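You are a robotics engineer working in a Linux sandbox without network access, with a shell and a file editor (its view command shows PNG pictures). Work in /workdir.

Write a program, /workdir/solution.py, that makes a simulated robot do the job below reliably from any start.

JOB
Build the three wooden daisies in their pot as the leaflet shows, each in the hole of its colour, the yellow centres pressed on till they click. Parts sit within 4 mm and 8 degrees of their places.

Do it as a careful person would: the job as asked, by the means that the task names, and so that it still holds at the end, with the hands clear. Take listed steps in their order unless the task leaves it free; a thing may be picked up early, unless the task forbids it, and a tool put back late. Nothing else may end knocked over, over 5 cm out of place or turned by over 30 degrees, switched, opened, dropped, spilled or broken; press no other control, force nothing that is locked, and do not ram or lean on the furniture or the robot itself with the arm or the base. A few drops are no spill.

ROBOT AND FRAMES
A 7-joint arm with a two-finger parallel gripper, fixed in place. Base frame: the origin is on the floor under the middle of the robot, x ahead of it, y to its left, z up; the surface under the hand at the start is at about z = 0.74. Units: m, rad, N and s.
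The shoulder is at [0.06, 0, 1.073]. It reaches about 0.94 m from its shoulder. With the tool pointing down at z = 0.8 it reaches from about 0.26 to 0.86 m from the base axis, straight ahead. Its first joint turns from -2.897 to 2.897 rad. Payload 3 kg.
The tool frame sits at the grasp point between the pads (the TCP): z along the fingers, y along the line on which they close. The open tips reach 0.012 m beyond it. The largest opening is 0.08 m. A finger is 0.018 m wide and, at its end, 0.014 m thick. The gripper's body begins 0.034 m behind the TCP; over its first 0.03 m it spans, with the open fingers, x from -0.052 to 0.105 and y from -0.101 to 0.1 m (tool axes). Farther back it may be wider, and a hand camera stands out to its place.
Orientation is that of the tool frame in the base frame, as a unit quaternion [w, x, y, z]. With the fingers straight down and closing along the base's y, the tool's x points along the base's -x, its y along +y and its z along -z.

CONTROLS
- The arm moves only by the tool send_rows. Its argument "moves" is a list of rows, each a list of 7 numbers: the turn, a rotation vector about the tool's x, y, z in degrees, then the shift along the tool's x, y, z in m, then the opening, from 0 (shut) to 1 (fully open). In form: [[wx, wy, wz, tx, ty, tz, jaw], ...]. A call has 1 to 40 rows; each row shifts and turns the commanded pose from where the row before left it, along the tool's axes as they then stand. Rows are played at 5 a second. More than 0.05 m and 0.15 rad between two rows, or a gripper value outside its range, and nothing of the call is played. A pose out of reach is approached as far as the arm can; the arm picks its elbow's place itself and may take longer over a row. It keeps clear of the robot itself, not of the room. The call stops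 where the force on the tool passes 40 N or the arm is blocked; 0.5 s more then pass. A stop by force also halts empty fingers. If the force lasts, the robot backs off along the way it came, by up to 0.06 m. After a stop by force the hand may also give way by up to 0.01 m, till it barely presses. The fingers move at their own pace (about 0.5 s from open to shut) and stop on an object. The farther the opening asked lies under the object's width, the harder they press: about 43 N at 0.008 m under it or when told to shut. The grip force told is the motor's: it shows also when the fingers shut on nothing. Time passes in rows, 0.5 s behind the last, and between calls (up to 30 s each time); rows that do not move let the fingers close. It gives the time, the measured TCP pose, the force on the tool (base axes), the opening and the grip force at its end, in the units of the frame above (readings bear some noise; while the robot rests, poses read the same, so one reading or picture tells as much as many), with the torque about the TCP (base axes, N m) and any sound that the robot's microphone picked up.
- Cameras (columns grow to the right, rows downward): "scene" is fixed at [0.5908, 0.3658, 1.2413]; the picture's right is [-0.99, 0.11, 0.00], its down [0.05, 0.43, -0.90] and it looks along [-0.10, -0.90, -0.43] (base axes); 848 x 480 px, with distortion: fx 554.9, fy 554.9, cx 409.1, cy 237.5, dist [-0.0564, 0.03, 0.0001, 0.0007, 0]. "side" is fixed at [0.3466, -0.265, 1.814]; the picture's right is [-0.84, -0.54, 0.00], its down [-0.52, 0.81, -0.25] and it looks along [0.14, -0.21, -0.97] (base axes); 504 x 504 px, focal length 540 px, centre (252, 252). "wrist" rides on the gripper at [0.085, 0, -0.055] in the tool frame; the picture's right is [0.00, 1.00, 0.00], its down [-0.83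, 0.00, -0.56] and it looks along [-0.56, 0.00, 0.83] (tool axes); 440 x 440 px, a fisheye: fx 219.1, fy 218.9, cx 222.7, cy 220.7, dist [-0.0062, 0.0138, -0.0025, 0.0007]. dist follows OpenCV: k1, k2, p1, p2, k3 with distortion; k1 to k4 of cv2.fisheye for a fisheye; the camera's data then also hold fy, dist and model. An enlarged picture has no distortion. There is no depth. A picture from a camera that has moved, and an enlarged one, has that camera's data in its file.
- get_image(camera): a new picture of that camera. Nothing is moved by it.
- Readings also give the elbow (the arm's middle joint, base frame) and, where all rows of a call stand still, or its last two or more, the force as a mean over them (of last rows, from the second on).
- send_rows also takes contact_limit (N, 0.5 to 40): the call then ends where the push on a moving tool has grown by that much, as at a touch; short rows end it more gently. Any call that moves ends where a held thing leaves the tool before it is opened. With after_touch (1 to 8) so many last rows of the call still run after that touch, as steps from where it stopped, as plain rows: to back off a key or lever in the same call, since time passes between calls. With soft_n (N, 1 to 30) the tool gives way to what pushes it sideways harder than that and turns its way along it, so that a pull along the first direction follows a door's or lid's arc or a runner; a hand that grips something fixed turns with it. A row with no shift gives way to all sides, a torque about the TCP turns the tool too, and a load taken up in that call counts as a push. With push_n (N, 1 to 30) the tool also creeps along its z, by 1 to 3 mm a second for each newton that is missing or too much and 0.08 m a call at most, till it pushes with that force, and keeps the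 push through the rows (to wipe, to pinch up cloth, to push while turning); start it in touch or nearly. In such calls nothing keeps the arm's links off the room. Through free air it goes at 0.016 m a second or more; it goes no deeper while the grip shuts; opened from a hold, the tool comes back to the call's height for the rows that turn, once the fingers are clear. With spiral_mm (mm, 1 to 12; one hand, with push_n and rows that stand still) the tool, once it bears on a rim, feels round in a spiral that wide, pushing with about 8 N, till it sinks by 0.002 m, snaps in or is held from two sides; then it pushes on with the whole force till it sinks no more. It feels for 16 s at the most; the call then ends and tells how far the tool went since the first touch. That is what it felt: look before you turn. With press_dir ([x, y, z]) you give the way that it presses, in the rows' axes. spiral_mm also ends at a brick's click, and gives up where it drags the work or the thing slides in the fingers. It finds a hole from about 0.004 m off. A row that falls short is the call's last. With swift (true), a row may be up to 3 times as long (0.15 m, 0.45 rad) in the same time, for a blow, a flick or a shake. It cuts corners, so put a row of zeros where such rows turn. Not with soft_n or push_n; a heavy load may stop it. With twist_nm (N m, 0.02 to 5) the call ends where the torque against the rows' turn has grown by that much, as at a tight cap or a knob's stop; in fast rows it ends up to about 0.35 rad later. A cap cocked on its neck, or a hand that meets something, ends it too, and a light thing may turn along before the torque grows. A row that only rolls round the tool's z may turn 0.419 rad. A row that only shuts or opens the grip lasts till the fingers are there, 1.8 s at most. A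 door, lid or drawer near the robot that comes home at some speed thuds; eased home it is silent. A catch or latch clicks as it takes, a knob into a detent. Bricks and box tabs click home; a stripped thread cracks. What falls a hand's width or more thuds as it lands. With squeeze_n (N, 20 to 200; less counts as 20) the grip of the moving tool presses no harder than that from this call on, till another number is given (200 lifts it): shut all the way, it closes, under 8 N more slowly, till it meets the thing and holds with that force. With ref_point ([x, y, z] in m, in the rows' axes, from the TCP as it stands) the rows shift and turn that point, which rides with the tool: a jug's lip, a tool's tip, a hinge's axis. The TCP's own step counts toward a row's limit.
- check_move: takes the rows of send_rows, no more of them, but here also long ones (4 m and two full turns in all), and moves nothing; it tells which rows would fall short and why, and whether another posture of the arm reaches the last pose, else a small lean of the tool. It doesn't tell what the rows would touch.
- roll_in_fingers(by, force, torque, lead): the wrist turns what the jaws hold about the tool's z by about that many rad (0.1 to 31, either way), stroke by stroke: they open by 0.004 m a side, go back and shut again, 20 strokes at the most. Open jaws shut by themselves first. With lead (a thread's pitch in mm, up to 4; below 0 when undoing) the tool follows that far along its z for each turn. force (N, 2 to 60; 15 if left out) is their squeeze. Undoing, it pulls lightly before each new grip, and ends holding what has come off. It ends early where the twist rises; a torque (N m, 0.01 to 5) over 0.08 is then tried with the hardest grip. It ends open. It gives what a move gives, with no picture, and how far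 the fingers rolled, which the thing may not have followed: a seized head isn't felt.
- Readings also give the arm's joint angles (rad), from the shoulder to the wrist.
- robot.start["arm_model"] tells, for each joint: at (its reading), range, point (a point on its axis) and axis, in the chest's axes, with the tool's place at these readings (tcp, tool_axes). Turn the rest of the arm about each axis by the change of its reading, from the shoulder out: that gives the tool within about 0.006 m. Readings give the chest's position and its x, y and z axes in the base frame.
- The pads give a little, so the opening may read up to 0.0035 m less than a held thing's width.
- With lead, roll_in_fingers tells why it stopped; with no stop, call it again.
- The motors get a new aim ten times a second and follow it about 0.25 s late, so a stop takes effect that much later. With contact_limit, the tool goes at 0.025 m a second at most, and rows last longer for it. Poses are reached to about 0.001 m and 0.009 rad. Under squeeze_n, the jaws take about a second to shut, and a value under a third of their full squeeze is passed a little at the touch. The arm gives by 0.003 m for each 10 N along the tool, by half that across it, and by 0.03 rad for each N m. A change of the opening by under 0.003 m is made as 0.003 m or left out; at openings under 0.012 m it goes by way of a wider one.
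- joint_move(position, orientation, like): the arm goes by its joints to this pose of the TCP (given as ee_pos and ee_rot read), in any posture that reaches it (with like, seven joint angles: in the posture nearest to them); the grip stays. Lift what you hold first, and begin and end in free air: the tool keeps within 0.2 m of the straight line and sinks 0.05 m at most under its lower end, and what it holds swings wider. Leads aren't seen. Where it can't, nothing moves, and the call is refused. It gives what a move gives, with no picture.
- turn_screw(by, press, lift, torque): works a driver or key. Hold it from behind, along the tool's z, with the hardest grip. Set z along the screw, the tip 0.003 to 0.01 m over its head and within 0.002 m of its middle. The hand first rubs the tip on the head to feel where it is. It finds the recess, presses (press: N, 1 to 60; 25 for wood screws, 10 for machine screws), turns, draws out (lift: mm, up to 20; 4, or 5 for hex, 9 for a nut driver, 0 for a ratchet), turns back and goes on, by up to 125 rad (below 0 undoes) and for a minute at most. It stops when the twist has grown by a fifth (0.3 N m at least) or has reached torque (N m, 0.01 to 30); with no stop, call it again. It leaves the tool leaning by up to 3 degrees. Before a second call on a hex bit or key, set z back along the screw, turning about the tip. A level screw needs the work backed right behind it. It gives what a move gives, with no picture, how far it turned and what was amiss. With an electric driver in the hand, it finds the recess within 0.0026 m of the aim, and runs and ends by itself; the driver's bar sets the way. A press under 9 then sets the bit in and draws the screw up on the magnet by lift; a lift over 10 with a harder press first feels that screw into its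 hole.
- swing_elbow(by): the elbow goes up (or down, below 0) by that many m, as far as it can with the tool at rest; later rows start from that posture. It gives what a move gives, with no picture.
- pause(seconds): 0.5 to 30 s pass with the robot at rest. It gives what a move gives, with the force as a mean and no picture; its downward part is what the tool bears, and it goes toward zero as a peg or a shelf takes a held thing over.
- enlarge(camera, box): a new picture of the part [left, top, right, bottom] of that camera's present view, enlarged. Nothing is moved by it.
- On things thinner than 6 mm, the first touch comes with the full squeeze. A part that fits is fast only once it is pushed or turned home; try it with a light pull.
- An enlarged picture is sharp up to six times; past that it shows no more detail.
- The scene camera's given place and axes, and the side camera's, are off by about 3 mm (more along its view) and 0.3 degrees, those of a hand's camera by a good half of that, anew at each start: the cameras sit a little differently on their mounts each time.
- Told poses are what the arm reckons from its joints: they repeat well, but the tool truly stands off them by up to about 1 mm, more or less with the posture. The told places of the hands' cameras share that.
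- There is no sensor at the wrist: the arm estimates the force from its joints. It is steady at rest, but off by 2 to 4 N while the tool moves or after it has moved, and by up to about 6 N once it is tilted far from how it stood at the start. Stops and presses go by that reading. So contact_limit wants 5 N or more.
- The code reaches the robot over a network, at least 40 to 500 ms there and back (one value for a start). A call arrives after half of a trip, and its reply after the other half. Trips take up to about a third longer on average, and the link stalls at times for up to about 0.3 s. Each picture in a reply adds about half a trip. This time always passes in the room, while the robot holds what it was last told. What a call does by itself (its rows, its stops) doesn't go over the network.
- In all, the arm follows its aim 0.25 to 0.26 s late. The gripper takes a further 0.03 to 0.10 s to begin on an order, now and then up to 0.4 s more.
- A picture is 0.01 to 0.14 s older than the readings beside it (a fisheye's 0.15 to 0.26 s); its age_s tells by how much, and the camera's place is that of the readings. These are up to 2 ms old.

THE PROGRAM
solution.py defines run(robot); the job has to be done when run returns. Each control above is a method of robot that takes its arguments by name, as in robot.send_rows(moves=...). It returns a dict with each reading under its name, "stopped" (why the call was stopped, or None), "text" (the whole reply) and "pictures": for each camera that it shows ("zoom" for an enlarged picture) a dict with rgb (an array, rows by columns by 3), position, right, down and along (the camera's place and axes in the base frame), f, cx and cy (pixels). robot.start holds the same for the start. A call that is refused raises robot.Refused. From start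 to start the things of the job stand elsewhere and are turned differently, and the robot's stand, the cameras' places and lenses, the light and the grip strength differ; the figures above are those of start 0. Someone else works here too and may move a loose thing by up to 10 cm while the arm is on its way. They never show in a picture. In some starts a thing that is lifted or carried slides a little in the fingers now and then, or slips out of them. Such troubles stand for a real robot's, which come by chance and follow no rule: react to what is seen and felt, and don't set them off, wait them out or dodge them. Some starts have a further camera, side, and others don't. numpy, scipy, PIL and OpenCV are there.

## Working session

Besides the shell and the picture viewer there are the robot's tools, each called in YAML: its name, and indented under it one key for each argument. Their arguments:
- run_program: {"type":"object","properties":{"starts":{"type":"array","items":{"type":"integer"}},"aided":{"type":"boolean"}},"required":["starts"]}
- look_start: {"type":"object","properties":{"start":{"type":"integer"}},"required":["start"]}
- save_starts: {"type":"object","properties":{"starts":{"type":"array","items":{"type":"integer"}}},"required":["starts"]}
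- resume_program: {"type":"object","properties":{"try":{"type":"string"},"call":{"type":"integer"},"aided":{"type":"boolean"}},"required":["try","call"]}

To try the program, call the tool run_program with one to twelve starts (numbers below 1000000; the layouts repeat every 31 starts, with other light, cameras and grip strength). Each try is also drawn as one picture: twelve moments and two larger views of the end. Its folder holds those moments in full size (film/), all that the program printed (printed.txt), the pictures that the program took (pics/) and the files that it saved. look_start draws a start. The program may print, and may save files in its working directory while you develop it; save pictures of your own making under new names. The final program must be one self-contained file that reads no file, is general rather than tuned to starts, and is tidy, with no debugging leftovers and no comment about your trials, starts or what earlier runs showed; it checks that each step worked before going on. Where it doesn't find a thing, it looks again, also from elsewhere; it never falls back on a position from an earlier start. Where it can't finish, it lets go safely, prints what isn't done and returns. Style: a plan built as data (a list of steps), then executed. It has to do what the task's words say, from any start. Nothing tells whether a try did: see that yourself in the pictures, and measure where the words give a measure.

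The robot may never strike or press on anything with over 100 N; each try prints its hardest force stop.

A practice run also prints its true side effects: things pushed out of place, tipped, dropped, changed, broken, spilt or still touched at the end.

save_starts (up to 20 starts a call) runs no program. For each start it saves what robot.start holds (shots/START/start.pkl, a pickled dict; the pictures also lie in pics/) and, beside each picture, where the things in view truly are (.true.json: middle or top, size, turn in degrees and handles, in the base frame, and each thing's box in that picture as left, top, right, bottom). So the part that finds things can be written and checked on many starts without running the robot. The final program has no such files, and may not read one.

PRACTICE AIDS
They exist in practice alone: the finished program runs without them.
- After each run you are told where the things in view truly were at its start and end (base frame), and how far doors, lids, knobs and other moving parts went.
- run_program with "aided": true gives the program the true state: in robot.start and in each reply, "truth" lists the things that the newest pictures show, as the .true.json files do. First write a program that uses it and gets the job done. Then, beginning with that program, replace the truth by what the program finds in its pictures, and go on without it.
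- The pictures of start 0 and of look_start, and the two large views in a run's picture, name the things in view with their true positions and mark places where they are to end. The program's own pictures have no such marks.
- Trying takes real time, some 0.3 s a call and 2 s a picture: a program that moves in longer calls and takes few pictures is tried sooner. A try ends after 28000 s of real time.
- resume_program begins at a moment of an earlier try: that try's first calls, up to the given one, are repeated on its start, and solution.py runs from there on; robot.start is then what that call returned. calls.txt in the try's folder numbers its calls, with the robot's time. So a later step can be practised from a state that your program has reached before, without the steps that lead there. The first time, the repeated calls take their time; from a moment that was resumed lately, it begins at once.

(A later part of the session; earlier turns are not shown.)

```bash
cd /workdir && cat dev/p1_geom.py dev/p3_plan.py | head -700
```

```text
"""Build the three wooden daisies in their pot, in the leaflet's order.

Every part is found by laying its drawing over the hand camera's pictures.
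Grasps and paths are chosen against a model of the hand, the forearm and the
things on the table.  The job itself is the list PLAN near the end.
"""
import functools
import itertools
from dataclasses import dataclass, field, replace

import cv2
import numpy as np
from scipy.ndimage import maximum_filter1d
from scipy.spatial import ConvexHull
from scipy.spatial.transform import Rotation

MM = 0.001
DEG = np.pi / 180
UP = np.array([0.0, 0.0, 1.0])
TABLE_Z = 0.74


# ---------------------------------------------------------------- geometry

def pose(place=(0, 0, 0), axes=None):
    T = np.eye(4)
    T[:3, 3] = place
    if axes is not None:
        T[:3, :3] = axes
    return T


def turn(vector):
    return cv2.Rodrigues(np.asarray(vector, float))[0]


def turn_between(A, B):
    """Rotation vector, in A's axes, from the axes of pose A to those of B."""
    return Rotation.from_matrix(A[:3, :3].T @ B[:3, :3]).as_rotvec()


def upright(place, spin=0.0):
    return pose(place, turn(spin * UP))


def apply(T, points):
    return np.asarray(points) @ T[:3, :3].T + T[:3, 3]


def inverse(T):
    return pose(-T[:3, :3].T @ T[:3, 3], T[:3, :3].T)


def shifted(T, by):
    return pose(T[:3, 3] + by, T[:3, :3])


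def rigid(axes):
    """The rotation nearest to axes that were told in a few decimals."""
    return Rotation.from_matrix(np.array(axes, float).T).as_matrix()


def unit(v):
    return v / np.maximum(np.linalg.norm(v, axis=-1, keepdims=True), 1e-12)


def wrap(angle, period=2 * np.pi):
    return (angle + period / 2) % period - period / 2


def spin_of(T):
    return np.arctan2(T[1, 0] - T[0, 1], T[0, 0] + T[1, 1])


def lean_of(T):
    return np.arccos(np.clip(T[2, 2], -1, 1))


def bearing(vector):
    return np.arctan2(vector[1], vector[0])


def level(angle):
    return np.array([np.cos(angle), np.sin(angle), 0.0])


def circle(radius, z, count):
    return np.array([radius * level(a) + z * UP for a in np.arange(count) * 2 * np.pi / count])


class Convex:
    """A convex solid, from its corners in mm."""

    def __init__(self, corners, colour=None):
        self.hull = ConvexHull(np.asarray(corners, float) * MM)
        self.corners = self.hull.points[self.hull.vertices]
        first = np.unique(self.hull.equations.round(5) + 0.0, axis=0, return_index=True)[1]
        self.planes = self.hull.equations[first]
        self.low, self.high = self.corners.min(0), self.corners.max(0)
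        self.colour = colour

    def heights(self, points):
        return points @ self.planes[:, :3].T + self.planes[:, 3]

    def distance(self, points):
        """Signed distance, a little too small off the corners."""
        return self.heights(points).max(-1)

    def hides(self, eye, points, slack):
        """Which sight lines from the eye to the points pass deeper than slack through it."""
        a, b = self.heights(eye) + slack, self.heights(points) + slack
        cross = a / np.where(np.abs(a - b) < 1e-12, 1e-12, a - b)
        enter = np.where(a > 0, np.where(b > 0, 2.0, cross), 0.0).max(1)
        leave = np.where((a <= 0) & (b > 0), cross, 1.0).min(1)
        return enter < leave

    def edges(self, spacing):
        """Rows of point, tangent and the normals of the two faces, along all edges."""
        rows, normals = [], self.hull.equations[:, :3]
        for i, neighbours in enumerate(self.hull.neighbors):
            for k, j in enumerate(neighbours):
                if j > i and normals[i] @ normals[j] < 0.99999:
                    a, b = self.hull.points[np.delete(self.hull.simplices[i], k)]
                    count = round(np.linalg.norm(b - a) / spacing + 0.1) or int(spacing > 2 * MM)
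                    rows += [(a + (b - a) * (n + 0.5) / count, unit(b - a), normals[i], normals[j])
                             for n in range(count)]
        return np.array(rows)

    def skin(self, spacing):
        """Points all over the surface."""
        points = [self.corners]
        for a, b, c in self.hull.points[self.hull.simplices]:
            count = int(max(np.linalg.norm([b - a, c - a, c - b], axis=1)) / spacing * 2) + 1
            u, v = (m.ravel() / count for m in np.mgrid[:count + 1, :count + 1])
            points.append((a + np.outer(u, b - a) + np.outer(v, c - a))[u + v <= 1])
        points = np.vstack(points)
        first = np.unique((points / spacing).round(), axis=0, return_index=True)[1]
        return points[np.union1d(first, np.arange(len(self.corners)))]


def block(xs, ys, zs, colour=None):
    return Convex(list(itertools.product(xs, ys, zs)), colour)


def turned(profile, colour=None, at=(0, 0), sides=32):
    """A solid of revolution from (radius, z) pairs."""
    return Convex(np.vstack([circle(r, z, sides) for r, z in profile]) + [*at, 0], colour)


def rod(radius, z0, z1, at=(0, 0)):
    """A coarse prism round a cylinder."""
    return turned([(radius * 1.035, z0), (radius * 1.035, z1)], at=at, sides=12)


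def rim(radius, z, colour, at=(0, 0), facing=1, hole=False):
    """The edge of a disc or of a hole on a level face, in the rows of Convex.edges."""
    out = circle(1.0, 0.0, int(np.clip(8 * radius, 28, 120)))
    points = (out * radius + [*at, z]) * MM
    return np.stack([points, np.cross(UP, out), np.tile(facing * UP, (len(out), 1)),
                     -out if hole else out], 1), colour


class Shape:
    """What a thing looks like (pieces, rims) and the room that it takes (bulk)."""

    def __init__(self, pieces, rims=(), bulk=None, spacing=1.2 * MM):
        self.pieces, self.bulk = pieces, bulk or pieces
        groups = []
        for piece in pieces:
            rows = piece.edges(spacing)
            for other in pieces:
                if other is not piece:
                    rows = rows[other.distance(rows[:, 0]) > 0.02 * MM]
            groups.append((rows, piece.colour))
        solid = sum(len(rows) for rows, _ in groups)
        groups += rims
        self.edges = np.concatenate([rows for rows, _ in groups])
        self.colours = np.array([colour or 'any' for rows, colour in groups for _ in rows])
        self.is_rim = np.arange(len(self.edges)) >= solid
        self.corners = np.vstack([piece.corners for piece in pieces] or [self.edges[:, 0]])
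        self.middle = (self.corners.min(0) + self.corners.max(0)) / 2
        self.radius = np.linalg.norm(self.corners - self.middle, axis=1).max()


# ---------------------------------------------------------------- the kit, in mm

class Grip:
    """Where the pads can take a part.

    They are width apart and turned from the part's frame by one of the spins.  They touch it
    over the heights span, on lines that run along its axis and lie so far to the side.  The
    fingertips keep a gap from the floor.
    """

    def __init__(self, width, span, spins=(0,), lines=(0,), gap=1.8, cost=0.0):
        self.width, self.gap, self.cost = width * MM, gap * MM, cost
        self.span, self.lines = np.multiply(span, MM), np.multiply(lines, MM)
        self.spins, self.middle = np.multiply(spins, DEG), self.span.mean() * UP


class Kind(Shape):
    """A loose part.  Its frame has z along its axis and the origin under its foot.

    order: how many times it repeats round the axis (0: round).  rests: the leans in which it
    can be set down, each with the tips from which it still falls into that lean (degrees).
    """

    def __init__(self, name, colour, order, pieces, rims, bulk, grips, rests):
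        self.is_stem = name.endswith('stem')
        super().__init__(pieces, rims, bulk, (2.5 if self.is_stem else 1.2) * MM)
        self.name, self.colour, self.order = name, colour, order
        self.grips, self.rests = grips, rests
        self.height = self.corners[:, 2].max()
        self.skin = np.vstack([piece.skin(4 * MM) for piece in bulk])

    def spins(self):
        """The turns about the axis after which it looks the same."""
        return np.linspace(0, 2 * np.pi, self.order or 24, endpoint=False)


def stem(colour, length, tip):
    neck = length - tip
    pieces = [turned([(3.2, 0), (4, 0.8), (4, neck - 0.1), (3.9, neck)], 'green'),
              turned([(2.5, neck + 0.05), (2.5, length - 0.8), (1.7, length)], colour)]
    grips = [Grip(8, (top - 18, top), gap=1.1, cost=4.0 * (top < neck))
             for top in np.linspace(neck, 18, 2 + neck // 40)]
    kind = Kind(f'{colour} stem', 'green', 0, pieces, [], [rod(4, 0, neck), rod(2.5, neck, length)],
                grips + [Grip(5, (length - 16, length), gap=1.1, cost=5.0)], {90: (0,)})
    kind.neck = neck * MM
    kind.colours[kind.edges[:, 0, 2] > (length - 0.5) * MM] = 'any'
    return kind


def petals(count, half_outline, z0, z1, colour):
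    flat = [(x, side * y) for x, y in half_outline for side in (1, -1)]
    corners = np.array([(x, y, z) for x, y in flat for z in (z0, z1)])
    return [Convex(corners @ turn(UP * 2 * np.pi * k / count).T, colour) for k in range(count)]


def large_bloom(colour):
    pieces = petals(10, [(0, 1.0), (20.8, 5.85), (25.3, 4.2), (27, 0)], 6.2, 14, colour)
    pieces.append(turned([(8, 0), (8, 6.2)], 'green'))
    rims = [rim(2.9, 14, colour, hole=True), rim(2.9, 0, 'green', facing=-1, hole=True)]
    by_four_petals = Grip(51.4, (6, 14), lines=(-4.5, 4.5))
    by_two_tips = Grip(54, (6, 14), spins=(18,), gap=1.4, cost=4.0)
    askew = Grip(53.3, (6, 14), spins=(-9, 9), lines=(-4.5, 4.5), gap=1.4, cost=6.0)
    return Kind(f'large {colour} bloom', colour, 10, pieces, rims, [rod(26.5, 6, 14), rod(8, 0, 6)],
                [by_four_petals, by_two_tips, askew], {0: (0, 13, 26, 69)})


def small_bloom(colour):
    pieces = petals(8, [(0, 1.1), (13.6, 4.75), (16.8, 3.45), (18, 0)], 0, 8, colour)
    rims = [rim(2.9, 8, colour, hole=True), rim(2.9, 0, colour, facing=-1, hole=True)]
    return Kind(f'small {colour} bloom', colour, 8, pieces, rims, [rod(17.5, 0, 8)],
                [Grip(33.7, (0, 8), spins=(22.5,), lines=(-3.5, 3.5))], {0: (0, 13, 26)})


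def sleeve():
    root, along = np.array([7.0, 0, 5.0]), np.array([20.3, 0, 16.0])
    across, face = np.array([0, 6.4, 0]), 0.9 * np.cross(unit(along), [0, 1, 0])
    leaf = np.array([root + t * along + side * abs(np.sin(np.pi * t)) ** 0.87 * across + skin * face
                     for t in np.linspace(0, 1, 11) for side in (1, -1) for skin in (1, -1)])
    leaves = [Convex(leaf, 'green'), Convex(leaf * [-1, -1, 1], 'green')]
    tube = turned([(7.6, 0), (8, 0.4), (8, 25.6), (7.6, 26)], 'green')
    rims = [rim(4.5, 25.3, 'green', hole=True), rim(4.5, 0.7, 'green', facing=-1, hole=True)]
    by_tube = Grip(16, (11, 26), spins=range(-80, 100, 10))
    by_leaves = Grip(55.8, (17.5, 24.5), spins=(90,), cost=4.0)
    return Kind('leaf sleeve', 'green', 2, [tube] + leaves, rims, [rod(8, 0, 26)] + leaves,
                [by_tube, by_leaves], {0: (0, 9, 18), 90: (0,)})


def centre():
    dome = turned([(8.55, 0), (9, 1), (9, 8.8), (7.4, 12.3), (4, 14.4), (0.1, 15)], 'yellow')
    rims = [rim(2.7, 0.7, 'yellow', facing=-1, hole=True)]
    return Kind('yellow centre', 'yellow', 0, [dome], rims,
                [turned([(9.3, 0), (9.3, 10), (4, 15)], sides=12)],
                [Grip(18, (1, 9))], {0: (0, 13, 26), 90: (0,)})


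KINDS = {kind.name: kind for kind in (
    stem('blue', 102, 23), stem('pink', 130, 31), stem('white', 160, 31), sleeve(),
    large_bloom('blue'), large_bloom('pink'), large_bloom('white'),
    small_bloom('white'), small_bloom('pink'), centre())}

# The pot's frame lies in the middle of its top, with the white hole toward y.
HOLES = {colour: 40 * level(angle * DEG)[:2]
         for colour, angle in (('white', 90), ('pink', 210), ('blue', 330))}
LEAF_SPINS = {'blue': 0.0, 'pink': 60 * DEG, 'white': 120 * DEG}
HOLE_DEPTH = 24 * MM
POT_HEIGHT, POT_TOP_RADIUS = 56 * MM, 62 * MM
POT = Shape([], [rim(12.5, 0.3, colour, at) for colour, at in HOLES.items()]
            + [rim(4.5, 0.3, colour, at, hole=True) for colour, at in HOLES.items()]
            + [rim(59, 0, 'white', hole=True)],
            [turned([(66.5, -56), (66.5, -3), (63.5, 0)], sides=24)])

# The board's frame lies in the middle of its top, with the rack toward -x and y.
BOARD_THICKNESS, RAIL_HEIGHT = 9 * MM, 6 * MM
POT_ON_BOARD = pose((0, -20 * MM, POT_HEIGHT))
BEHIND_POT = np.array([0, 120, 50]) * MM    # where the stems and the leaflet keep the hand out
RACK_SEATS = [np.array([x, 100, 4]) * MM for x in (-290, -220, -150)]
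TABLE = block((-1200, 1200), (-500, 600), (-200, -9))
PLATE = block((-410, 410), (-170, 170), (-9, 0))
RACK = block((-308, -132), (85, 115), (0, 24))
RAILS = [block((x - 13.5, x + 13.5), (-38, 8), (0, 5.5)) for x in (160, 245)]
BOARD = Shape([PLATE, RACK], spacing=10 * MM, bulk=(
    [TABLE, PLATE, RACK] + [rod(3.5, 0, 12, (x, -10)) for x in (-290, -220, -150)]
    + [rod(2, 0, 12, (x, 85)) for x in (145, 235, 325)] + RAILS))

# The leaflet's frame lies on the table, under the middle of its lower edge.
LEAFLET_TOP = np.array([0, 148, 257])
SHEET = Convex([[x, y, 0] + k * LEAFLET_TOP for x in (-210, 210) for y in (0, 3) for k in (0, 1)],
               'white')
LEAFLET = Shape([SHEET], spacing=8 * MM,
                bulk=[SHEET, block((-210, 210), (0, 150), (0, 3))])
WALL = Convex(list(itertools.product((-900, 900), (175, 400), (0, 900))))


# ---------------------------------------------------------------- the hand, in mm

TIP_Z = 12.2 * MM
PAD_Z, PAD_HALF = 3.4 * MM, 8.8 * MM
SHUT_TIPS = np.array([9, 15]) * MM     # half their size along the tool's x and y
FULL_OPENING = 0.08
CAMERA_CORNERS = [(95, -48.5), (75, -62), (86, -79), (106, -65.5)]
PALM = [block((-21, 21), (-104, 104), (-100, -35)),
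        block((-30, 30), (-90, 108), (-135, -100)),
        rod(45, -250, -100),
        block((-52, -30), (-18, 18), (-80, -42)),
        Convex([(x, y, z) for x, z in CAMERA_CORNERS for y in (-13, 13)]),
        Convex([(x, y, z + dz) for x, z in ((82, -70), (22, -94)) for y in (-6, 6) for dz in (-6, 6)])]
FINGERS = {side: [block((-8.9, 8.9), (0, side * 15), (-5.6, 12.2)),
                  Convex([(sx * x, side * y, z) for sx in (-1, 1) for x, y, z in (
                      (9, 8.5, -5.6), (9, 19, -5.6), (10.5, 26.5, -24), (10.5, 26.5, -37),
                      (10.5, 12, -37))])] for side in (1, -1)}


def finger_marks(side):
    """The edges of an open fingertip that the hand camera sees."""
    rows = []
    for ends in (((8.75, 40.5, 10.15), (8.75, 53, 10.15)), ((8.75, 49.55, 8), (8.75, 49.55, -4.5)),
                 ((8.75, 53.85, 9), (8.75, 54.3, -4.5)), ((8, 48.15, -5.25), (-8, 48.15, -5.25)),
                 ((-8.75, 40.5, -5.05), (-8.75, 47.5, -5.05))):
        a, b = np.array(ends) * [MM, side * MM, MM]
        rows += [(a + t * (b - a), unit(b - a), (1, 0, 0), (0, side, 1))
                 for t in np.linspace(0, 1, 16)]
    return np.array(rows, float), None


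OPEN_FINGERTIPS = Shape([], [finger_marks(1), finger_marks(-1)])


def hand_solids(tool, opening):
    """The parts of the hand that can hide something, each with its pose."""
    return [(PALM[0], tool)] + [(piece, tool @ pose((0, side * opening / 2, 0)))
                                for side, pieces in FINGERS.items() for piece in pieces]


def tool_axes(heading, tilt=0.0):
    """The fingers point down, the camera looks toward the heading, and a tilt lowers it."""
    return turn(heading * UP) @ turn([0, -tilt, 0]) @ np.diag([-1.0, 1.0, -1.0])


# ---------------------------------------------------------------- the arm and its room

AMPLE = 8 * MM
WRIST_RADIUS = 58 * MM
STRETCHED_ELBOW = 0.56


class Chain:
    """The arm's joints, from the robot's own description of them."""

    def __init__(self, start):
        model = start['arm_model']
        chest = pose(start['chest position'], rigid(start['chest axes']))
        self.at, self.limits = np.array(model['at']), np.array(model['range'])
        self.points = apply(chest, model['point'])
        self.axes = unit(np.array(model['axis']) @ chest[:3, :3].T)
        self.tool = chest @ pose(model['tcp'], rigid(model['tool_axes']))
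        self.shoulder = self.points[1]
        self.limits[3, 0] = STRETCHED_ELBOW

    def lines(self, angles):
        """A point on each joint's axis, these axes, and the tool's pose."""
        T, points, axes = np.eye(4), [], []
        for point, axis, change in zip(self.points, self.axes, angles - self.at):
            R = turn(axis * change)
            T = T @ pose(point - R @ point, R)
            points.append(apply(T, point))
            axes.append(T[:3, :3] @ axis)
        return np.array(points), np.array(axes), T @ self.tool

    def follow(self, angles, tool):
        """The joint angles nearest to the given ones that reach a pose, or None."""
        for _ in range(25):
            points, axes, T = self.lines(angles)
            miss = np.r_[tool[:3, 3] - T[:3, 3], T[:3, :3] @ turn_between(T, tool)]
            if np.abs(miss).max() < 0.5 * MM:
                return angles
            J = np.vstack([np.cross(axes, T[:3, 3] - points).T, axes.T])
            step = J.T @ np.linalg.solve(J @ J.T + 1e-5 * np.eye(6), miss)
            angles = angles + step * min(1, 0.25 / np.abs(step).max())
        return None

    def spare(self, angles):
        """How far each joint is from its nearer limit."""
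        return np.minimum(angles - self.limits[:, 0], self.limits[:, 1] - angles)

    def posture(self, tool):
        """The joint angles at a pose when it is reached with the elbow up, or None."""
        azimuth = bearing(tool[:3, 3] - self.shoulder)
        middle = self.limits[6].mean()
        roll = middle + wrap(azimuth - heading_and_lean(tool)[0] - middle)
        return self.follow(np.array([azimuth, 0.5, 0, 1.8, 0, 0.85, roll]), tool)

    def balls(self, angles):
        """Middles of balls that fill the wrist and the forearm."""
        points, axes, _ = self.lines(angles)
        wrist, side = points[5], axes[5]
        over_hand = wrist + np.cross(side, axes[6]) * (np.cross(side, axes[6]) @ (points[6] - wrist))
        return np.vstack([np.linspace(wrist + 0.01 * side, over_hand, 4),
                          np.linspace(wrist + 0.04 * side, wrist + 0.075 * side, 2),
                          np.linspace(wrist + 0.075 * side - 0.04 * axes[4], points[3], 8)])


def heading_and_lean(tool):
    """A tool's axes as a heading and, in that heading's frame, a rotation vector."""
    flipped = tool[:3, :3] @ tool_axes(0)
    heading = spin_of(flipped)
    return heading, Rotation.from_matrix(turn(-heading * UP) @ flipped).as_rotvec()


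def outer_skin(pieces, spacing):
    points = np.vstack([piece.skin(spacing) for piece in pieces])
    return points[np.min([piece.distance(points) for piece in pieces], 0) > -0.1 * MM]


PALM_SKIN = outer_skin(PALM, 7 * MM)
FINGER_SKINS = {side: outer_skin(pieces, 4 * MM) for side, pieces in FINGERS.items()}


def hand_skin(opening, load=()):
    """Points on the hand and on its load in the tool's frame, and the gap that each wants."""
    fingers = [skin + [0, side * opening / 2, 0] for side, skin in FINGER_SKINS.items()]
    points = np.vstack([PALM_SKIN, *fingers, np.reshape(load, (-1, 3))])
    return points, np.where(np.arange(len(points)) < len(PALM_SKIN), 3.5 * MM, 1.0 * MM)


class Room:
    """The things that the robot has to keep clear of, as (Convex, pose) pairs."""

    def __init__(self, solids):
        self.solids = [(piece, inverse(T)) for piece, T in solids]
        corners = [apply(T, piece.corners) for piece, T in solids]
        self.low = np.array([c.min(0) for c in corners])
        self.high = np.array([c.max(0) for c in corners])

    def gaps(self, points, wanted, ample=AMPLE):
        """For each solid, the room left between it and the points, up to an ample one."""
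        gaps = np.full(len(self.solids), ample)
        wanted = np.broadcast_to(wanted, len(points))
        low, high = self.low - wanted.max() - ample, self.high + wanted.max() + ample
        for i in np.flatnonzero(((low < points.max(0)) & (high > points.min(0))).all(1)):
            near = ((points > low[i]) & (points < high[i])).all(1)
            if near.any():
                piece, back = self.solids[i]
                gaps[i] = min(ample, (piece.distance(apply(back, points[near])) - wanted[near]).min())
        return gaps

    def robot_gaps(self, chain, angles, tool, skin):
        return np.minimum(self.gaps(apply(tool, skin[0]), skin[1]),
                          self.gaps(chain.balls(angles), WRIST_RADIUS + 4 * MM))


def awkwardness(chain, room, tool, opening, rise):
    """A cost for coming straight down to a pose from so high over it; None if that can't be done."""
    points, wanted = hand_skin(opening)
    gaps = AMPLE
    for height in np.linspace(0, rise, int(rise / (15 * MM)) + 2):
        gaps = np.minimum(gaps, room.gaps(apply(tool, points) + height * UP, wanted))
        if gaps.min() < 0:
            return None
    low = chain.posture(tool)
    high = None if low is None else chain.follow(low, shifted(tool, rise * UP))
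    if high is None or np.abs(high - low).max() > 0.6:
        return None
    spare = np.minimum(chain.spare(low), chain.spare(high))
    arm_gaps = room.gaps(chain.balls(low), WRIST_RADIUS + 12 * MM, 3 * AMPLE)
    if spare.min() < 0.04 or spare[6] < 0.15 or arm_gaps.min() < 0:
        return None
    return (np.sum((1 - gaps / AMPLE) ** 2) + np.sum((1 - arm_gaps / (3 * AMPLE)) ** 2)
            + 1.5 * np.sum(np.maximum(1 - spare / 0.35, 0) ** 2)
            + 1.5 * max(1 - low[5] / 0.4, 0) ** 2 + 0.2 * low[4] ** 2 + 0.3 * (1 - spare[6] / np.pi) ** 2)


# ---------------------------------------------------------------- paths

def straight(start, by, stride):
    count = int(np.ceil(np.linalg.norm(by) / stride - 1e-6))
    return [shifted(start, by * (k + 1) / count) for k in range(count)]


def crossing(start, goal, swing, righted):
    """Poses 1 cm and 3 degrees apart from one to another, on which the heading changes by swing.

    If righted, the tool points straight down half way.
    """
    (heading, lean), (_, last_lean) = heading_and_lean(start), heading_and_lean(goal)
    leaning = (2 * max(np.linalg.norm(lean), np.linalg.norm(last_lean)) if righted
               else np.linalg.norm(last_lean - lean))
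    way = goal[:3, 3] - start[:3, 3]
    count = int(max(np.linalg.norm(way) / 0.01, np.hypot(swing, leaning) / (2.7 * DEG))) + 1
    poses = []
    for t in np.linspace(0, 1, count + 1):
        shares = (max(1 - 2 * t, 0), max(2 * t - 1, 0)) if righted else (1 - t, t)
        axes = turn((heading + t * swing) * UP) @ turn(shares[0] * lean + shares[1] * last_lean)
        poses.append(pose(start[:3, 3] + t * way, axes @ tool_axes(0)))
    return poses


def clear_heights(room, poses, skin, low):
    """Heights at which the poses pass over what is in their way; if low, no higher than need be."""
    heights = np.array([T[2, 3] for T in poses])
    if low:
        heights[1:-1] = heights.min()
    lifts, needed = np.arange(0, 0.3, 0.012), np.zeros(len(poses))
    for k, T in enumerate(poses):
        points = apply(T, skin[0]) + (heights[k] - T[2, 3]) * UP
        lift = next((z for z in lifts if room.gaps(points + z * UP, skin[1]).min() >= AMPLE), 0.3)
        needed[k] = heights[k] + lift if lift else 0.0
    heights = np.maximum(heights, maximum_filter1d(needed, 7))
    heights = np.minimum(np.maximum.accumulate(heights), np.maximum.accumulate(heights[::-1])[::-1])
    index = np.arange(len(poses))
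    return (heights - 0.01 * np.abs(index[:, None] - index)).max(1)


def route(chain, room, angles, start, goal, skin, low):
    """A clear way to a goal as three legs (up, across, down), or None."""
    swing = wrap(heading_and_lean(goal)[0] - heading_and_lean(start)[0])
    sweep = wrap(bearing(goal[:3, 3] - chain.shoulder) - bearing(start[:3, 3] - chain.shoulder))
    roll = angles[6] + angles[4] * np.cos(angles[5]) + sweep - chain.limits[6].mean()
    swings = sorted((swing, swing - np.sign(swing) * 2 * np.pi), key=lambda s: abs(roll - s))
    at_start = np.minimum(room.robot_gaps(chain, angles, start, skin) - 1 * MM, -0.5 * MM)
    least_spare = np.minimum(chain.spare(angles) - 0.02, 0)

    def passes(legs):
        posture = angles
        for leg, least in zip(legs, (at_start, 0.9 * AMPLE, -0.5 * MM)):
            for T in leg:
                before, posture = posture, chain.follow(posture, T)
                if (posture is None or np.abs(posture - before).max() > 0.3
                        or (chain.spare(posture) < least_spare).any()
                        or (room.robot_gaps(chain, posture, T, skin) < least).any()):
                    return False
        return True

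    for swing in (s for s in swings if abs(roll - s) < np.pi + 0.5):
        ways = [crossing(start, goal, swing, righted) for righted in (False, True)]
        profiles = [clear_heights(room, poses, skin, low) for poses in ways]
        for extra in (0, 0.02, 0.04, 0.07, 0.1, 0.14, 0.19, 0.24, 0.3):
            for poses, heights in zip(ways, profiles):
                heights = np.maximum(heights, min(start[2, 3], goal[2, 3]) + extra)
                across = [shifted(T, (z - T[2, 3]) * UP) for T, z in zip(poses, heights)]
                legs = (straight(start, across[0][:3, 3] - start[:3, 3], 0.008), across[1:],
                        straight(across[-1], goal[:3, 3] - across[-1][:3, 3], 0.008))
                if passes(legs):
                    return legs
    return None


def way_out(room, start, skin):
    """The shortest level way from a pose to one with nothing overhead; it begins with that pose."""
    for reach, angle in [(0, 0), *itertools.product((0.015, 0.03, 0.045), range(0, 360, 30))]:
        way = [start] + straight(start, reach * level(angle * DEG), 5 * MM)
        if all(room.gaps(apply(T, skin[0]), skin[1]).min() > 0
               for T in way[1:] + straight(way[-1], 0.15 * UP, 0.01)):
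            return way
    return [start]


# ---------------------------------------------------------------- grasps

STEEPEST_LEAN = 47 * DEG
PAD_OFFSETS = np.array(list(itertools.product(range(-10, 11), np.arange(-14, 6, 0.5)))) * MM


@dataclass(eq=False)
class Grasp:
    grip: Grip
    hold: np.ndarray    # the part's pose in the tool's frame
    tilt: float         # of the tool against the part's axis
    opening: float      # of the fingers as they come down
    cost: float


def pad_place(part, grip, axes, opening, scene):
    """Where the TCP goes in a part's frame for these tool axes, and how well the pads hold.

    The fingertips keep off the floor.  Unless the tool comes from the side of the part's foot,
    they also stay over that, so that it can be stood up.
    """
    kind, heights = part.kind, np.arange(grip.span[0] + 0.5 * MM, grip.span[1], MM)
    flat = axes[:, [0, 2]]
    pads = grip.middle + PAD_OFFSETS @ flat.T
    drop = PAD_HALF * np.abs(flat.T @ UP).sum()
    lowest = -PAD_HALF * flat @ np.sign(flat.T @ part.pose[2, :3])
    edge = lowest + np.outer([grip.width / 2, opening / 2 + 15 * MM], [1, -1]).reshape(4, 1) * axes[:, 1]
    tips = apply(part.pose, pads[:, None] + edge)
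    free = (tips[..., 2] - scene.floor(tips, -3 * MM) > grip.gap).all(1)
    if axes[2, 2] < 0.3:
        free &= pads[:, 2] - drop > 0.7 * grip.gap
    corners = kind.corners @ axes
    beside = corners[(np.abs(corners[:, 1]) > grip.width / 2 + 0.1 * MM)
                     & (np.abs(corners[:, 1]) < opening / 2 + 17 * MM)]
    x, z = ((beside[:, None, [0, 2]] - pads @ flat)[..., k] for k in (0, 1))
    free &= ~((np.abs(x) < PAD_HALF + 1.5 * MM) & (z < PAD_HALF + 1.5 * MM)).any(0)
    x, z = ((kind.height * UP - pads) @ flat).T
    free &= (z > -33.5 * MM) | (np.abs(x) > 30 * MM)
    pads, offsets = pads[free], PAD_OFFSETS[free]
    if not free.any():
        return None, 0.0
    lengths = []
    for line in grip.lines:
        touch = np.outer(heights, UP) + line * np.cross(axes[:, 1], UP)
        inside = PAD_HALF - np.abs((touch @ flat)[:, None] - pads @ flat).max(2)
        lengths.append(ramp(inside, 0.7 * MM, 1.4 * MM).sum(0))
    length = np.min(lengths, 0)
    best = (length - np.linalg.norm(offsets * [0.35, 0.15], axis=1) / MM).argmax()
    return pads[best] - PAD_Z * axes[:, 2], length[best] * MM


def grasps(part, scene):
    """The ways to take a part where it lies, the best first."""
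    kind, found, tilts = part.kind, [], np.arange(-180, 180, 7.5) * DEG
    for grip in kind.grips:
        for spin, extra, tilt in itertools.product(kind.spins(), grip.spins, tilts):
            axes = tool_axes(spin + extra, tilt)
            world = part.pose[:3, :3] @ axes
            if world[2, 2] > -np.cos(STEEPEST_LEAN) or abs(world[2, 1]) > np.sin(14 * DEG):
                continue
            for play, pinch in ((5 * MM, 0), (2.8 * MM, 0.6)):
                opening = grip.width + 2 * play
                place, length = pad_place(part, grip, axes, opening, scene)
                if length > 2.5 * MM:
                    cost = (grip.cost + pinch + 4 * max(1 - length / (7 * MM), 0)
                            + 1.5 * (1 + world[2, 2]) + (world[2, 1] / 0.2) ** 2
                            + (len(grip.spins) > 1) * extra ** 2)
                    found.append(Grasp(grip, inverse(pose(place, axes)), tilt, opening, cost))
    return sorted(found, key=lambda grasp: grasp.cost)
```

run_program:
  starts: [109,110,111,112,101,105]
  aided: true

```text
start 109: the program ran to its end; ended at 620 s after 495 calls; force stops 0; side effects: none; picture: runs/029_start109/film.png
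truly, at the start (base frame, m): short stem middle [0.8, 0.17, 0.804], turned -90.0 degrees; leaf sleeve middle [0.746, 0.155, 0.762], turned 140.0 degrees; large blue bloom middle [0.8, -0.093, 0.756], turned 45.0 degrees; medium stem middle [0.8, 0.24, 0.818], turned -90.0 degrees; leaf sleeve middle [0.69, 0.24, 0.762], turned 0.0 degrees; large pink bloom middle [0.869, -0.252, 0.756], turned 115.0 degrees; small white bloom middle [0.685, -0.14, 0.759], turned -90.0 degrees; long stem middle [0.8, 0.31, 0.833], turned -90.0 degrees; leaf sleeve middle [0.857, 0.355, 0.762], turned 143.0 degrees; large white bloom middle [0.663, -0.312, 0.756], turned 47.0 degrees; small pink bloom middle [0.685, -0.225, 0.759], turned -90.0 degrees; daisy centre middle [0.59, 0.17, 0.756], turned -90.0 degrees; daisy centre middle [0.61, 0.264, 0.756], turned 75.0 degrees; daisy centre middle [0.556, 0.294, 0.756], turned -25.0 degrees; daisy pot middle [0.68, 0.02, 0.777], turned -90.0 degrees; daisy work board middle [0.7, 0.02, 0.756], turned -90.0 degrees
truly, at the end (base frame, m): short stem middle [0.66, -0.015, 0.832], turned 179.0 degrees; leaf sleeve middle [0.66, 0.054, 0.818], turned 150.0 degrees; large blue bloom middle [0.66, -0.015, 0.867], turned 54.0 degrees; medium stem middle [0.66, 0.055, 0.846], turned -135.0 degrees; leaf sleeve middle [0.66, -0.015, 0.818], turned 91.0 degrees; large pink bloom middle [0.66, 0.055, 0.887], turned -126.0 degrees; small white bloom middle [0.66, 0.055, 0.898], turned -45.0 degrees; long stem middle [0.72, 0.02, 0.861], turned 151.0 degrees; leaf sleeve middle [0.72, 0.02, 0.818], turned 30.0 degrees; large white bloom middle [0.72, 0.019, 0.917], turned 90.0 degrees; small pink bloom middle [0.72, 0.02, 0.928], turned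 -45.0 degrees; daisy centre middle [0.72, 0.02, 0.94], turned -102.0 degrees; daisy centre middle [0.66, 0.055, 0.91], turned 30.0 degrees; daisy centre middle [0.66, -0.015, 0.882], turned 80.0 degrees; daisy pot middle [0.68, 0.02, 0.777], turned -90.0 degrees; daisy work board middle [0.7, 0.02, 0.756], turned -90.0 degrees
The three daisies are built.

start 110: the program ran to its end; ended at 617 s after 463 calls; force stops 0; side effects: none; picture: runs/029_start110/film.png
truly, at the start (base frame, m): short stem middle [0.75, 0.22, 0.804], turned -90.0 degrees; leaf sleeve middle [0.747, 0.177, 0.762], turned 167.0 degrees; large blue bloom middle [0.756, 0.091, 0.756], turned 158.0 degrees; medium stem middle [0.75, 0.29, 0.818], turned -90.0 degrees; leaf sleeve middle [0.64, 0.29, 0.762], turned 0.0 degrees; large pink bloom middle [0.636, -0.308, 0.756], turned -139.0 degrees; small white bloom middle [0.635, -0.09, 0.759], turned -90.0 degrees; long stem middle [0.75, 0.36, 0.833], turned -90.0 degrees; leaf sleeve middle [0.674, 0.326, 0.762], turned -165.0 degrees; large white bloom middle [0.763, -0.27, 0.756], turned 141.0 degrees; small pink bloom middle [0.635, -0.175, 0.759], turned -90.0 degrees; daisy centre middle [0.54, 0.22, 0.756], turned -90.0 degrees; daisy centre middle [0.559, 0.321, 0.756], turned 168.0 degrees; daisy centre middle [0.423, 0.281, 0.747], turned -92.0 degrees; daisy pot middle [0.63, 0.07, 0.777], turned -90.0 degrees; daisy work board middle [0.65, 0.07, 0.756], turned -90.0 degrees
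truly, at the end (base frame, m): short stem middle [0.61, 0.035, 0.832], turned -150.0 degrees; leaf sleeve middle [0.67, 0.071, 0.818], turned 30.0 degrees; large blue bloom middle [0.61, 0.035, 0.867], turned 54.0 degrees; medium stem middle [0.61, 0.105, 0.846], turned -165.0 degrees; leaf sleeve middle [0.61, 0.105, 0.818], turned -30.0 degrees; large pink bloom middle [0.61, 0.105, 0.887], turned -54.0 degrees; small white bloom middle [0.61, 0.105, 0.898], turned -45.0 degrees; long stem middle [0.67, 0.07, 0.861], turned 179.0 degrees; leaf sleeve middle [0.61, 0.035, 0.818], turned -90.0 degrees; large white bloom middle [0.67, 0.07, 0.917], turned -163.0 degrees; small pink bloom middle [0.67, 0.07, 0.928], turned -46.0 degrees; daisy centre middle [0.61, 0.105, 0.91], turned -138.0 degrees; daisy centre middle [0.61, 0.035, 0.882], turned -87.0 degrees; daisy centre middle [0.67, 0.07, 0.94], turned -122.0 degrees; daisy pot middle [0.63, 0.07, 0.777], turned -90.0 degrees; daisy work board middle [0.65, 0.07, 0.756], turned -90.0 degrees
The three daisies are built.

start 111: the program ran to its end; ended at 687 s after 507 calls; force stops 0; side effects: none; picture: runs/029_start111/film.png
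truly, at the start (base frame, m): short stem middle [0.58, -0.481, 0.804], turned -135.0 degrees; leaf sleeve middle [0.459, -0.598, 0.762], turned -6.0 degrees; large blue bloom middle [0.518, -0.471, 0.756], turned 121.0 degrees; medium stem middle [0.629, -0.431, 0.818], turned -135.0 degrees; leaf sleeve middle [0.643, -0.49, 0.762], turned 30.0 degrees; large pink bloom middle [0.156, -0.744, 0.756], turned 162.0 degrees; small white bloom middle [0.279, -0.619, 0.759], turned -135.0 degrees; long stem middle [0.679, -0.382, 0.833], turned -135.0 degrees; leaf sleeve middle [0.673, -0.243, 0.762], turned -82.0 degrees; large white bloom middle [0.339, -0.836, 0.748], turned -152.0 degrees; small pink bloom middle [0.219, -0.679, 0.759], turned -135.0 degrees; daisy centre middle [0.431, -0.332, 0.756], turned -135.0 degrees; daisy centre middle [0.425, -0.193, 0.749], turned -129.0 degrees; daisy centre middle [0.551, -0.238, 0.756], turned -67.0 degrees; daisy pot middle [0.389, -0.502, 0.777], turned -135.0 degrees; daisy work board middle [0.403, -0.516, 0.756], turned -135.0 degrees
truly, at the end (base frame, m): short stem middle [0.35, -0.512, 0.832], turned 119.0 degrees; leaf sleeve middle [0.418, -0.531, 0.818], turned -16.0 degrees; large blue bloom middle [0.35, -0.513, 0.867], turned -27.0 degrees; medium stem middle [0.399, -0.463, 0.846], turned 134.0 degrees; leaf sleeve middle [0.399, -0.463, 0.818], turned 104.0 degrees; large pink bloom middle [0.4, -0.463, 0.887], turned -171.0 degrees; small white bloom middle [0.4, -0.463, 0.898], turned 179.0 degrees; long stem middle [0.417, -0.53, 0.861], turned -90.0 degrees; leaf sleeve middle [0.35, -0.513, 0.818], turned -135.0 degrees; large white bloom middle [0.417, -0.531, 0.917], turned 45.0 degrees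; small pink bloom middle [0.417, -0.531, 0.928], turned -135.0 degrees; daisy centre middle [0.399, -0.463, 0.91], turned -163.0 degrees; daisy centre middle [0.417, -0.531, 0.94], turned 139.0 degrees; daisy centre middle [0.35, -0.512, 0.882], turned 113.0 degrees; daisy pot middle [0.389, -0.502, 0.777], turned -135.0 degrees; daisy work board middle [0.403, -0.516, 0.756], turned -135.0 degrees
The three daisies are built.

start 112: the program ran to its end; ended at 787 s after 522 calls; force stops 0; side effects: none; picture: runs/029_start112/film.png
truly, at the start (base frame, m): short stem middle [0.8, 0.22, 0.804], turned -90.0 degrees; leaf sleeve middle [0.689, 0.191, 0.762], turned -89.0 degrees; large blue bloom middle [0.816, -0.144, 0.756], turned 162.0 degrees; medium stem middle [0.8, 0.29, 0.818], turned -90.0 degrees; leaf sleeve middle [0.734, 0.254, 0.762], turned -73.0 degrees; large pink bloom middle [0.854, -0.225, 0.756], turned 168.0 degrees; small white bloom middle [0.685, -0.09, 0.759], turned -90.0 degrees; long stem middle [0.8, 0.36, 0.833], turned -90.0 degrees; leaf sleeve middle [0.839, 0.425, 0.762], turned 32.0 degrees; large white bloom middle [0.792, -0.315, 0.756], turned -127.0 degrees; small pink bloom middle [0.685, -0.175, 0.759], turned -90.0 degrees; daisy centre middle [0.594, -0.032, 0.756], turned -179.0 degrees; daisy centre middle [0.484, 0.338, 0.747], turned 77.0 degrees; daisy centre middle [0.555, 0.34, 0.756], turned -83.0 degrees; daisy pot middle [0.68, 0.07, 0.777], turned -90.0 degrees
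truly, at the end (base frame, m): short stem middle [0.66, 0.035, 0.832], turned -119.0 degrees; leaf sleeve middle [0.659, 0.105, 0.818], turned -31.0 degrees; large blue bloom middle [0.659, 0.034, 0.867], turned -162.0 degrees; medium stem middle [0.66, 0.105, 0.846], turned -121.0 degrees; leaf sleeve middle [0.66, 0.035, 0.818], turned -91.0 degrees; large pink bloom middle [0.66, 0.106, 0.887], turned 89.0 degrees; small white bloom middle [0.66, 0.105, 0.898], turned -136.0 degrees; long stem middle [0.72, 0.07, 0.861], turned 135.0 degrees; leaf sleeve middle [0.72, 0.069, 0.818], turned 30.0 degrees; large white bloom middle [0.72, 0.07, 0.917], turned -163.0 degrees; small pink bloom middle [0.719, 0.069, 0.928], turned -45.0 degrees; daisy centre middle [0.66, 0.105, 0.91], turned 163.0 degrees; daisy centre middle [0.72, 0.069, 0.94], turned 70.0 degrees; daisy centre middle [0.66, 0.035, 0.882], turned 25.0 degrees; daisy pot middle [0.68, 0.07, 0.777], turned -90.0 degrees; daisy work board middle [0.7, 0.07, 0.756], turned -90.0 degrees
mount the yellow centre of the white daisy: the yellow centre lies otherwise than it seemed
The three daisies are built.

start 101: the program ran to its end; ended at 753 s after 476 calls; force stops 0; side effects: none; picture: runs/029_start101/film.png
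truly, at the start (base frame, m): short stem middle [0.75, 0.07, 0.804], turned -90.0 degrees; leaf sleeve middle [0.766, -0.007, 0.762], turned -60.0 degrees; large blue bloom middle [0.73, -0.225, 0.756], turned -90.0 degrees; medium stem middle [0.75, 0.14, 0.818], turned -90.0 degrees; leaf sleeve middle [0.649, 0.039, 0.762], turned 55.0 degrees; large pink bloom middle [0.715, -0.436, 0.756], turned 138.0 degrees; small white bloom middle [0.635, -0.24, 0.759], turned -90.0 degrees; long stem middle [0.75, 0.21, 0.833], turned -90.0 degrees; leaf sleeve middle [0.694, 0.22, 0.762], turned 80.0 degrees; large white bloom middle [0.826, -0.362, 0.754], turned 117.0 degrees; small pink bloom middle [0.635, -0.325, 0.759], turned -90.0 degrees; daisy centre middle [0.54, 0.07, 0.756], turned -90.0 degrees; daisy centre middle [0.388, 0.154, 0.747], turned 136.0 degrees; daisy centre middle [0.562, 0.202, 0.756], turned -88.0 degrees
truly, at the end (base frame, m): short stem middle [0.61, -0.115, 0.832], turned -135.0 degrees; leaf sleeve middle [0.67, -0.079, 0.818], turned 30.0 degrees; large blue bloom middle [0.61, -0.115, 0.867], turned -90.0 degrees; medium stem middle [0.61, -0.045, 0.846], turned -120.0 degrees; leaf sleeve middle [0.61, -0.045, 0.818], turned -30.0 degrees; large pink bloom middle [0.61, -0.045, 0.887], turned 126.0 degrees; small white bloom middle [0.61, -0.045, 0.898], turned -180.0 degrees; long stem middle [0.67, -0.08, 0.861], turned -120.0 degrees; leaf sleeve middle [0.61, -0.115, 0.818], turned -90.0 degrees; large white bloom middle [0.67, -0.08, 0.917], turned -126.0 degrees; small pink bloom middle [0.67, -0.08, 0.928], turned -90.0 degrees; daisy centre middle [0.61, -0.045, 0.91], turned -118.0 degrees; daisy centre middle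 [0.67, -0.08, 0.94], turned 153.0 degrees; daisy centre middle [0.61, -0.115, 0.882], turned 35.0 degrees; daisy pot middle [0.63, -0.08, 0.777], turned -90.0 degrees; daisy work board middle [0.65, -0.08, 0.756], turned -90.0 degrees
mount the leaf sleeve of the blue daisy: the leaf sleeve has slid in the fingers
mount the leaf sleeve of the blue daisy: the leaf sleeve has to be taken another way
mount the leaf sleeve of the blue daisy: the leaf sleeve has slid in the fingers
mount the yellow centre of the pink daisy: the yellow centre lies otherwise than it seemed
The three daisies are built.

start 105: the program ran to its end; ended at 662 s after 509 calls; force stops 0; side effects: none; picture: runs/029_start105/film.png
truly, at the start (base frame, m): short stem middle [0.8, 0.17, 0.804], turned -90.0 degrees; leaf sleeve middle [0.726, 0.194, 0.762], turned -2.0 degrees; large blue bloom middle [0.821, -0.095, 0.756], turned 81.0 degrees; medium stem middle [0.8, 0.24, 0.818], turned -90.0 degrees; leaf sleeve middle [0.78, 0.117, 0.762], turned -69.0 degrees; large pink bloom middle [0.794, -0.379, 0.756], turned 156.0 degrees; small white bloom middle [0.685, -0.14, 0.759], turned -90.0 degrees; long stem middle [0.8, 0.31, 0.833], turned -90.0 degrees; leaf sleeve middle [0.674, 0.374, 0.762], turned -155.0 degrees; large white bloom middle [0.776, -0.259, 0.756], turned -27.0 degrees; small pink bloom middle [0.685, -0.225, 0.759], turned -90.0 degrees; daisy centre middle [0.59, 0.17, 0.756], turned -90.0 degrees; daisy centre middle [0.428, 0.295, 0.747], turned -20.0 degrees; daisy centre middle [0.615, 0.387, 0.756], turned 79.0 degrees; daisy pot middle [0.68, 0.02, 0.777], turned -90.0 degrees; daisy work board middle [0.7, 0.02, 0.756], turned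 -90.0 degrees
truly, at the end (base frame, m): short stem middle [0.659, -0.015, 0.832], turned -104.0 degrees; leaf sleeve middle [0.659, 0.055, 0.818], turned -30.0 degrees; large blue bloom middle [0.659, -0.016, 0.867], turned 126.0 degrees; medium stem middle [0.66, 0.055, 0.846], turned -105.0 degrees; leaf sleeve middle [0.72, 0.02, 0.818], turned -150.0 degrees; large pink bloom middle [0.659, 0.055, 0.887], turned 126.0 degrees; small white bloom middle [0.66, 0.055, 0.898], turned -45.0 degrees; long stem middle [0.719, 0.02, 0.861], turned 150.0 degrees; leaf sleeve middle [0.66, -0.016, 0.818], turned -90.0 degrees; large white bloom middle [0.719, 0.019, 0.917], turned -18.0 degrees; small pink bloom middle [0.719, 0.019, 0.928], turned -47.0 degrees; daisy centre middle [0.66, 0.055, 0.91], turned -117.0 degrees; daisy centre middle [0.718, 0.019, 0.94], turned 21.0 degrees; daisy centre middle [0.659, -0.015, 0.882], turned -178.0 degrees; daisy pot middle [0.68, 0.02, 0.777], turned -90.0 degrees; daisy work board middle [0.7, 0.02, 0.756], turned -90.0 degrees
mount the yellow centre of the white daisy: the yellow centre is not where it was
The three daisies are built.
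```

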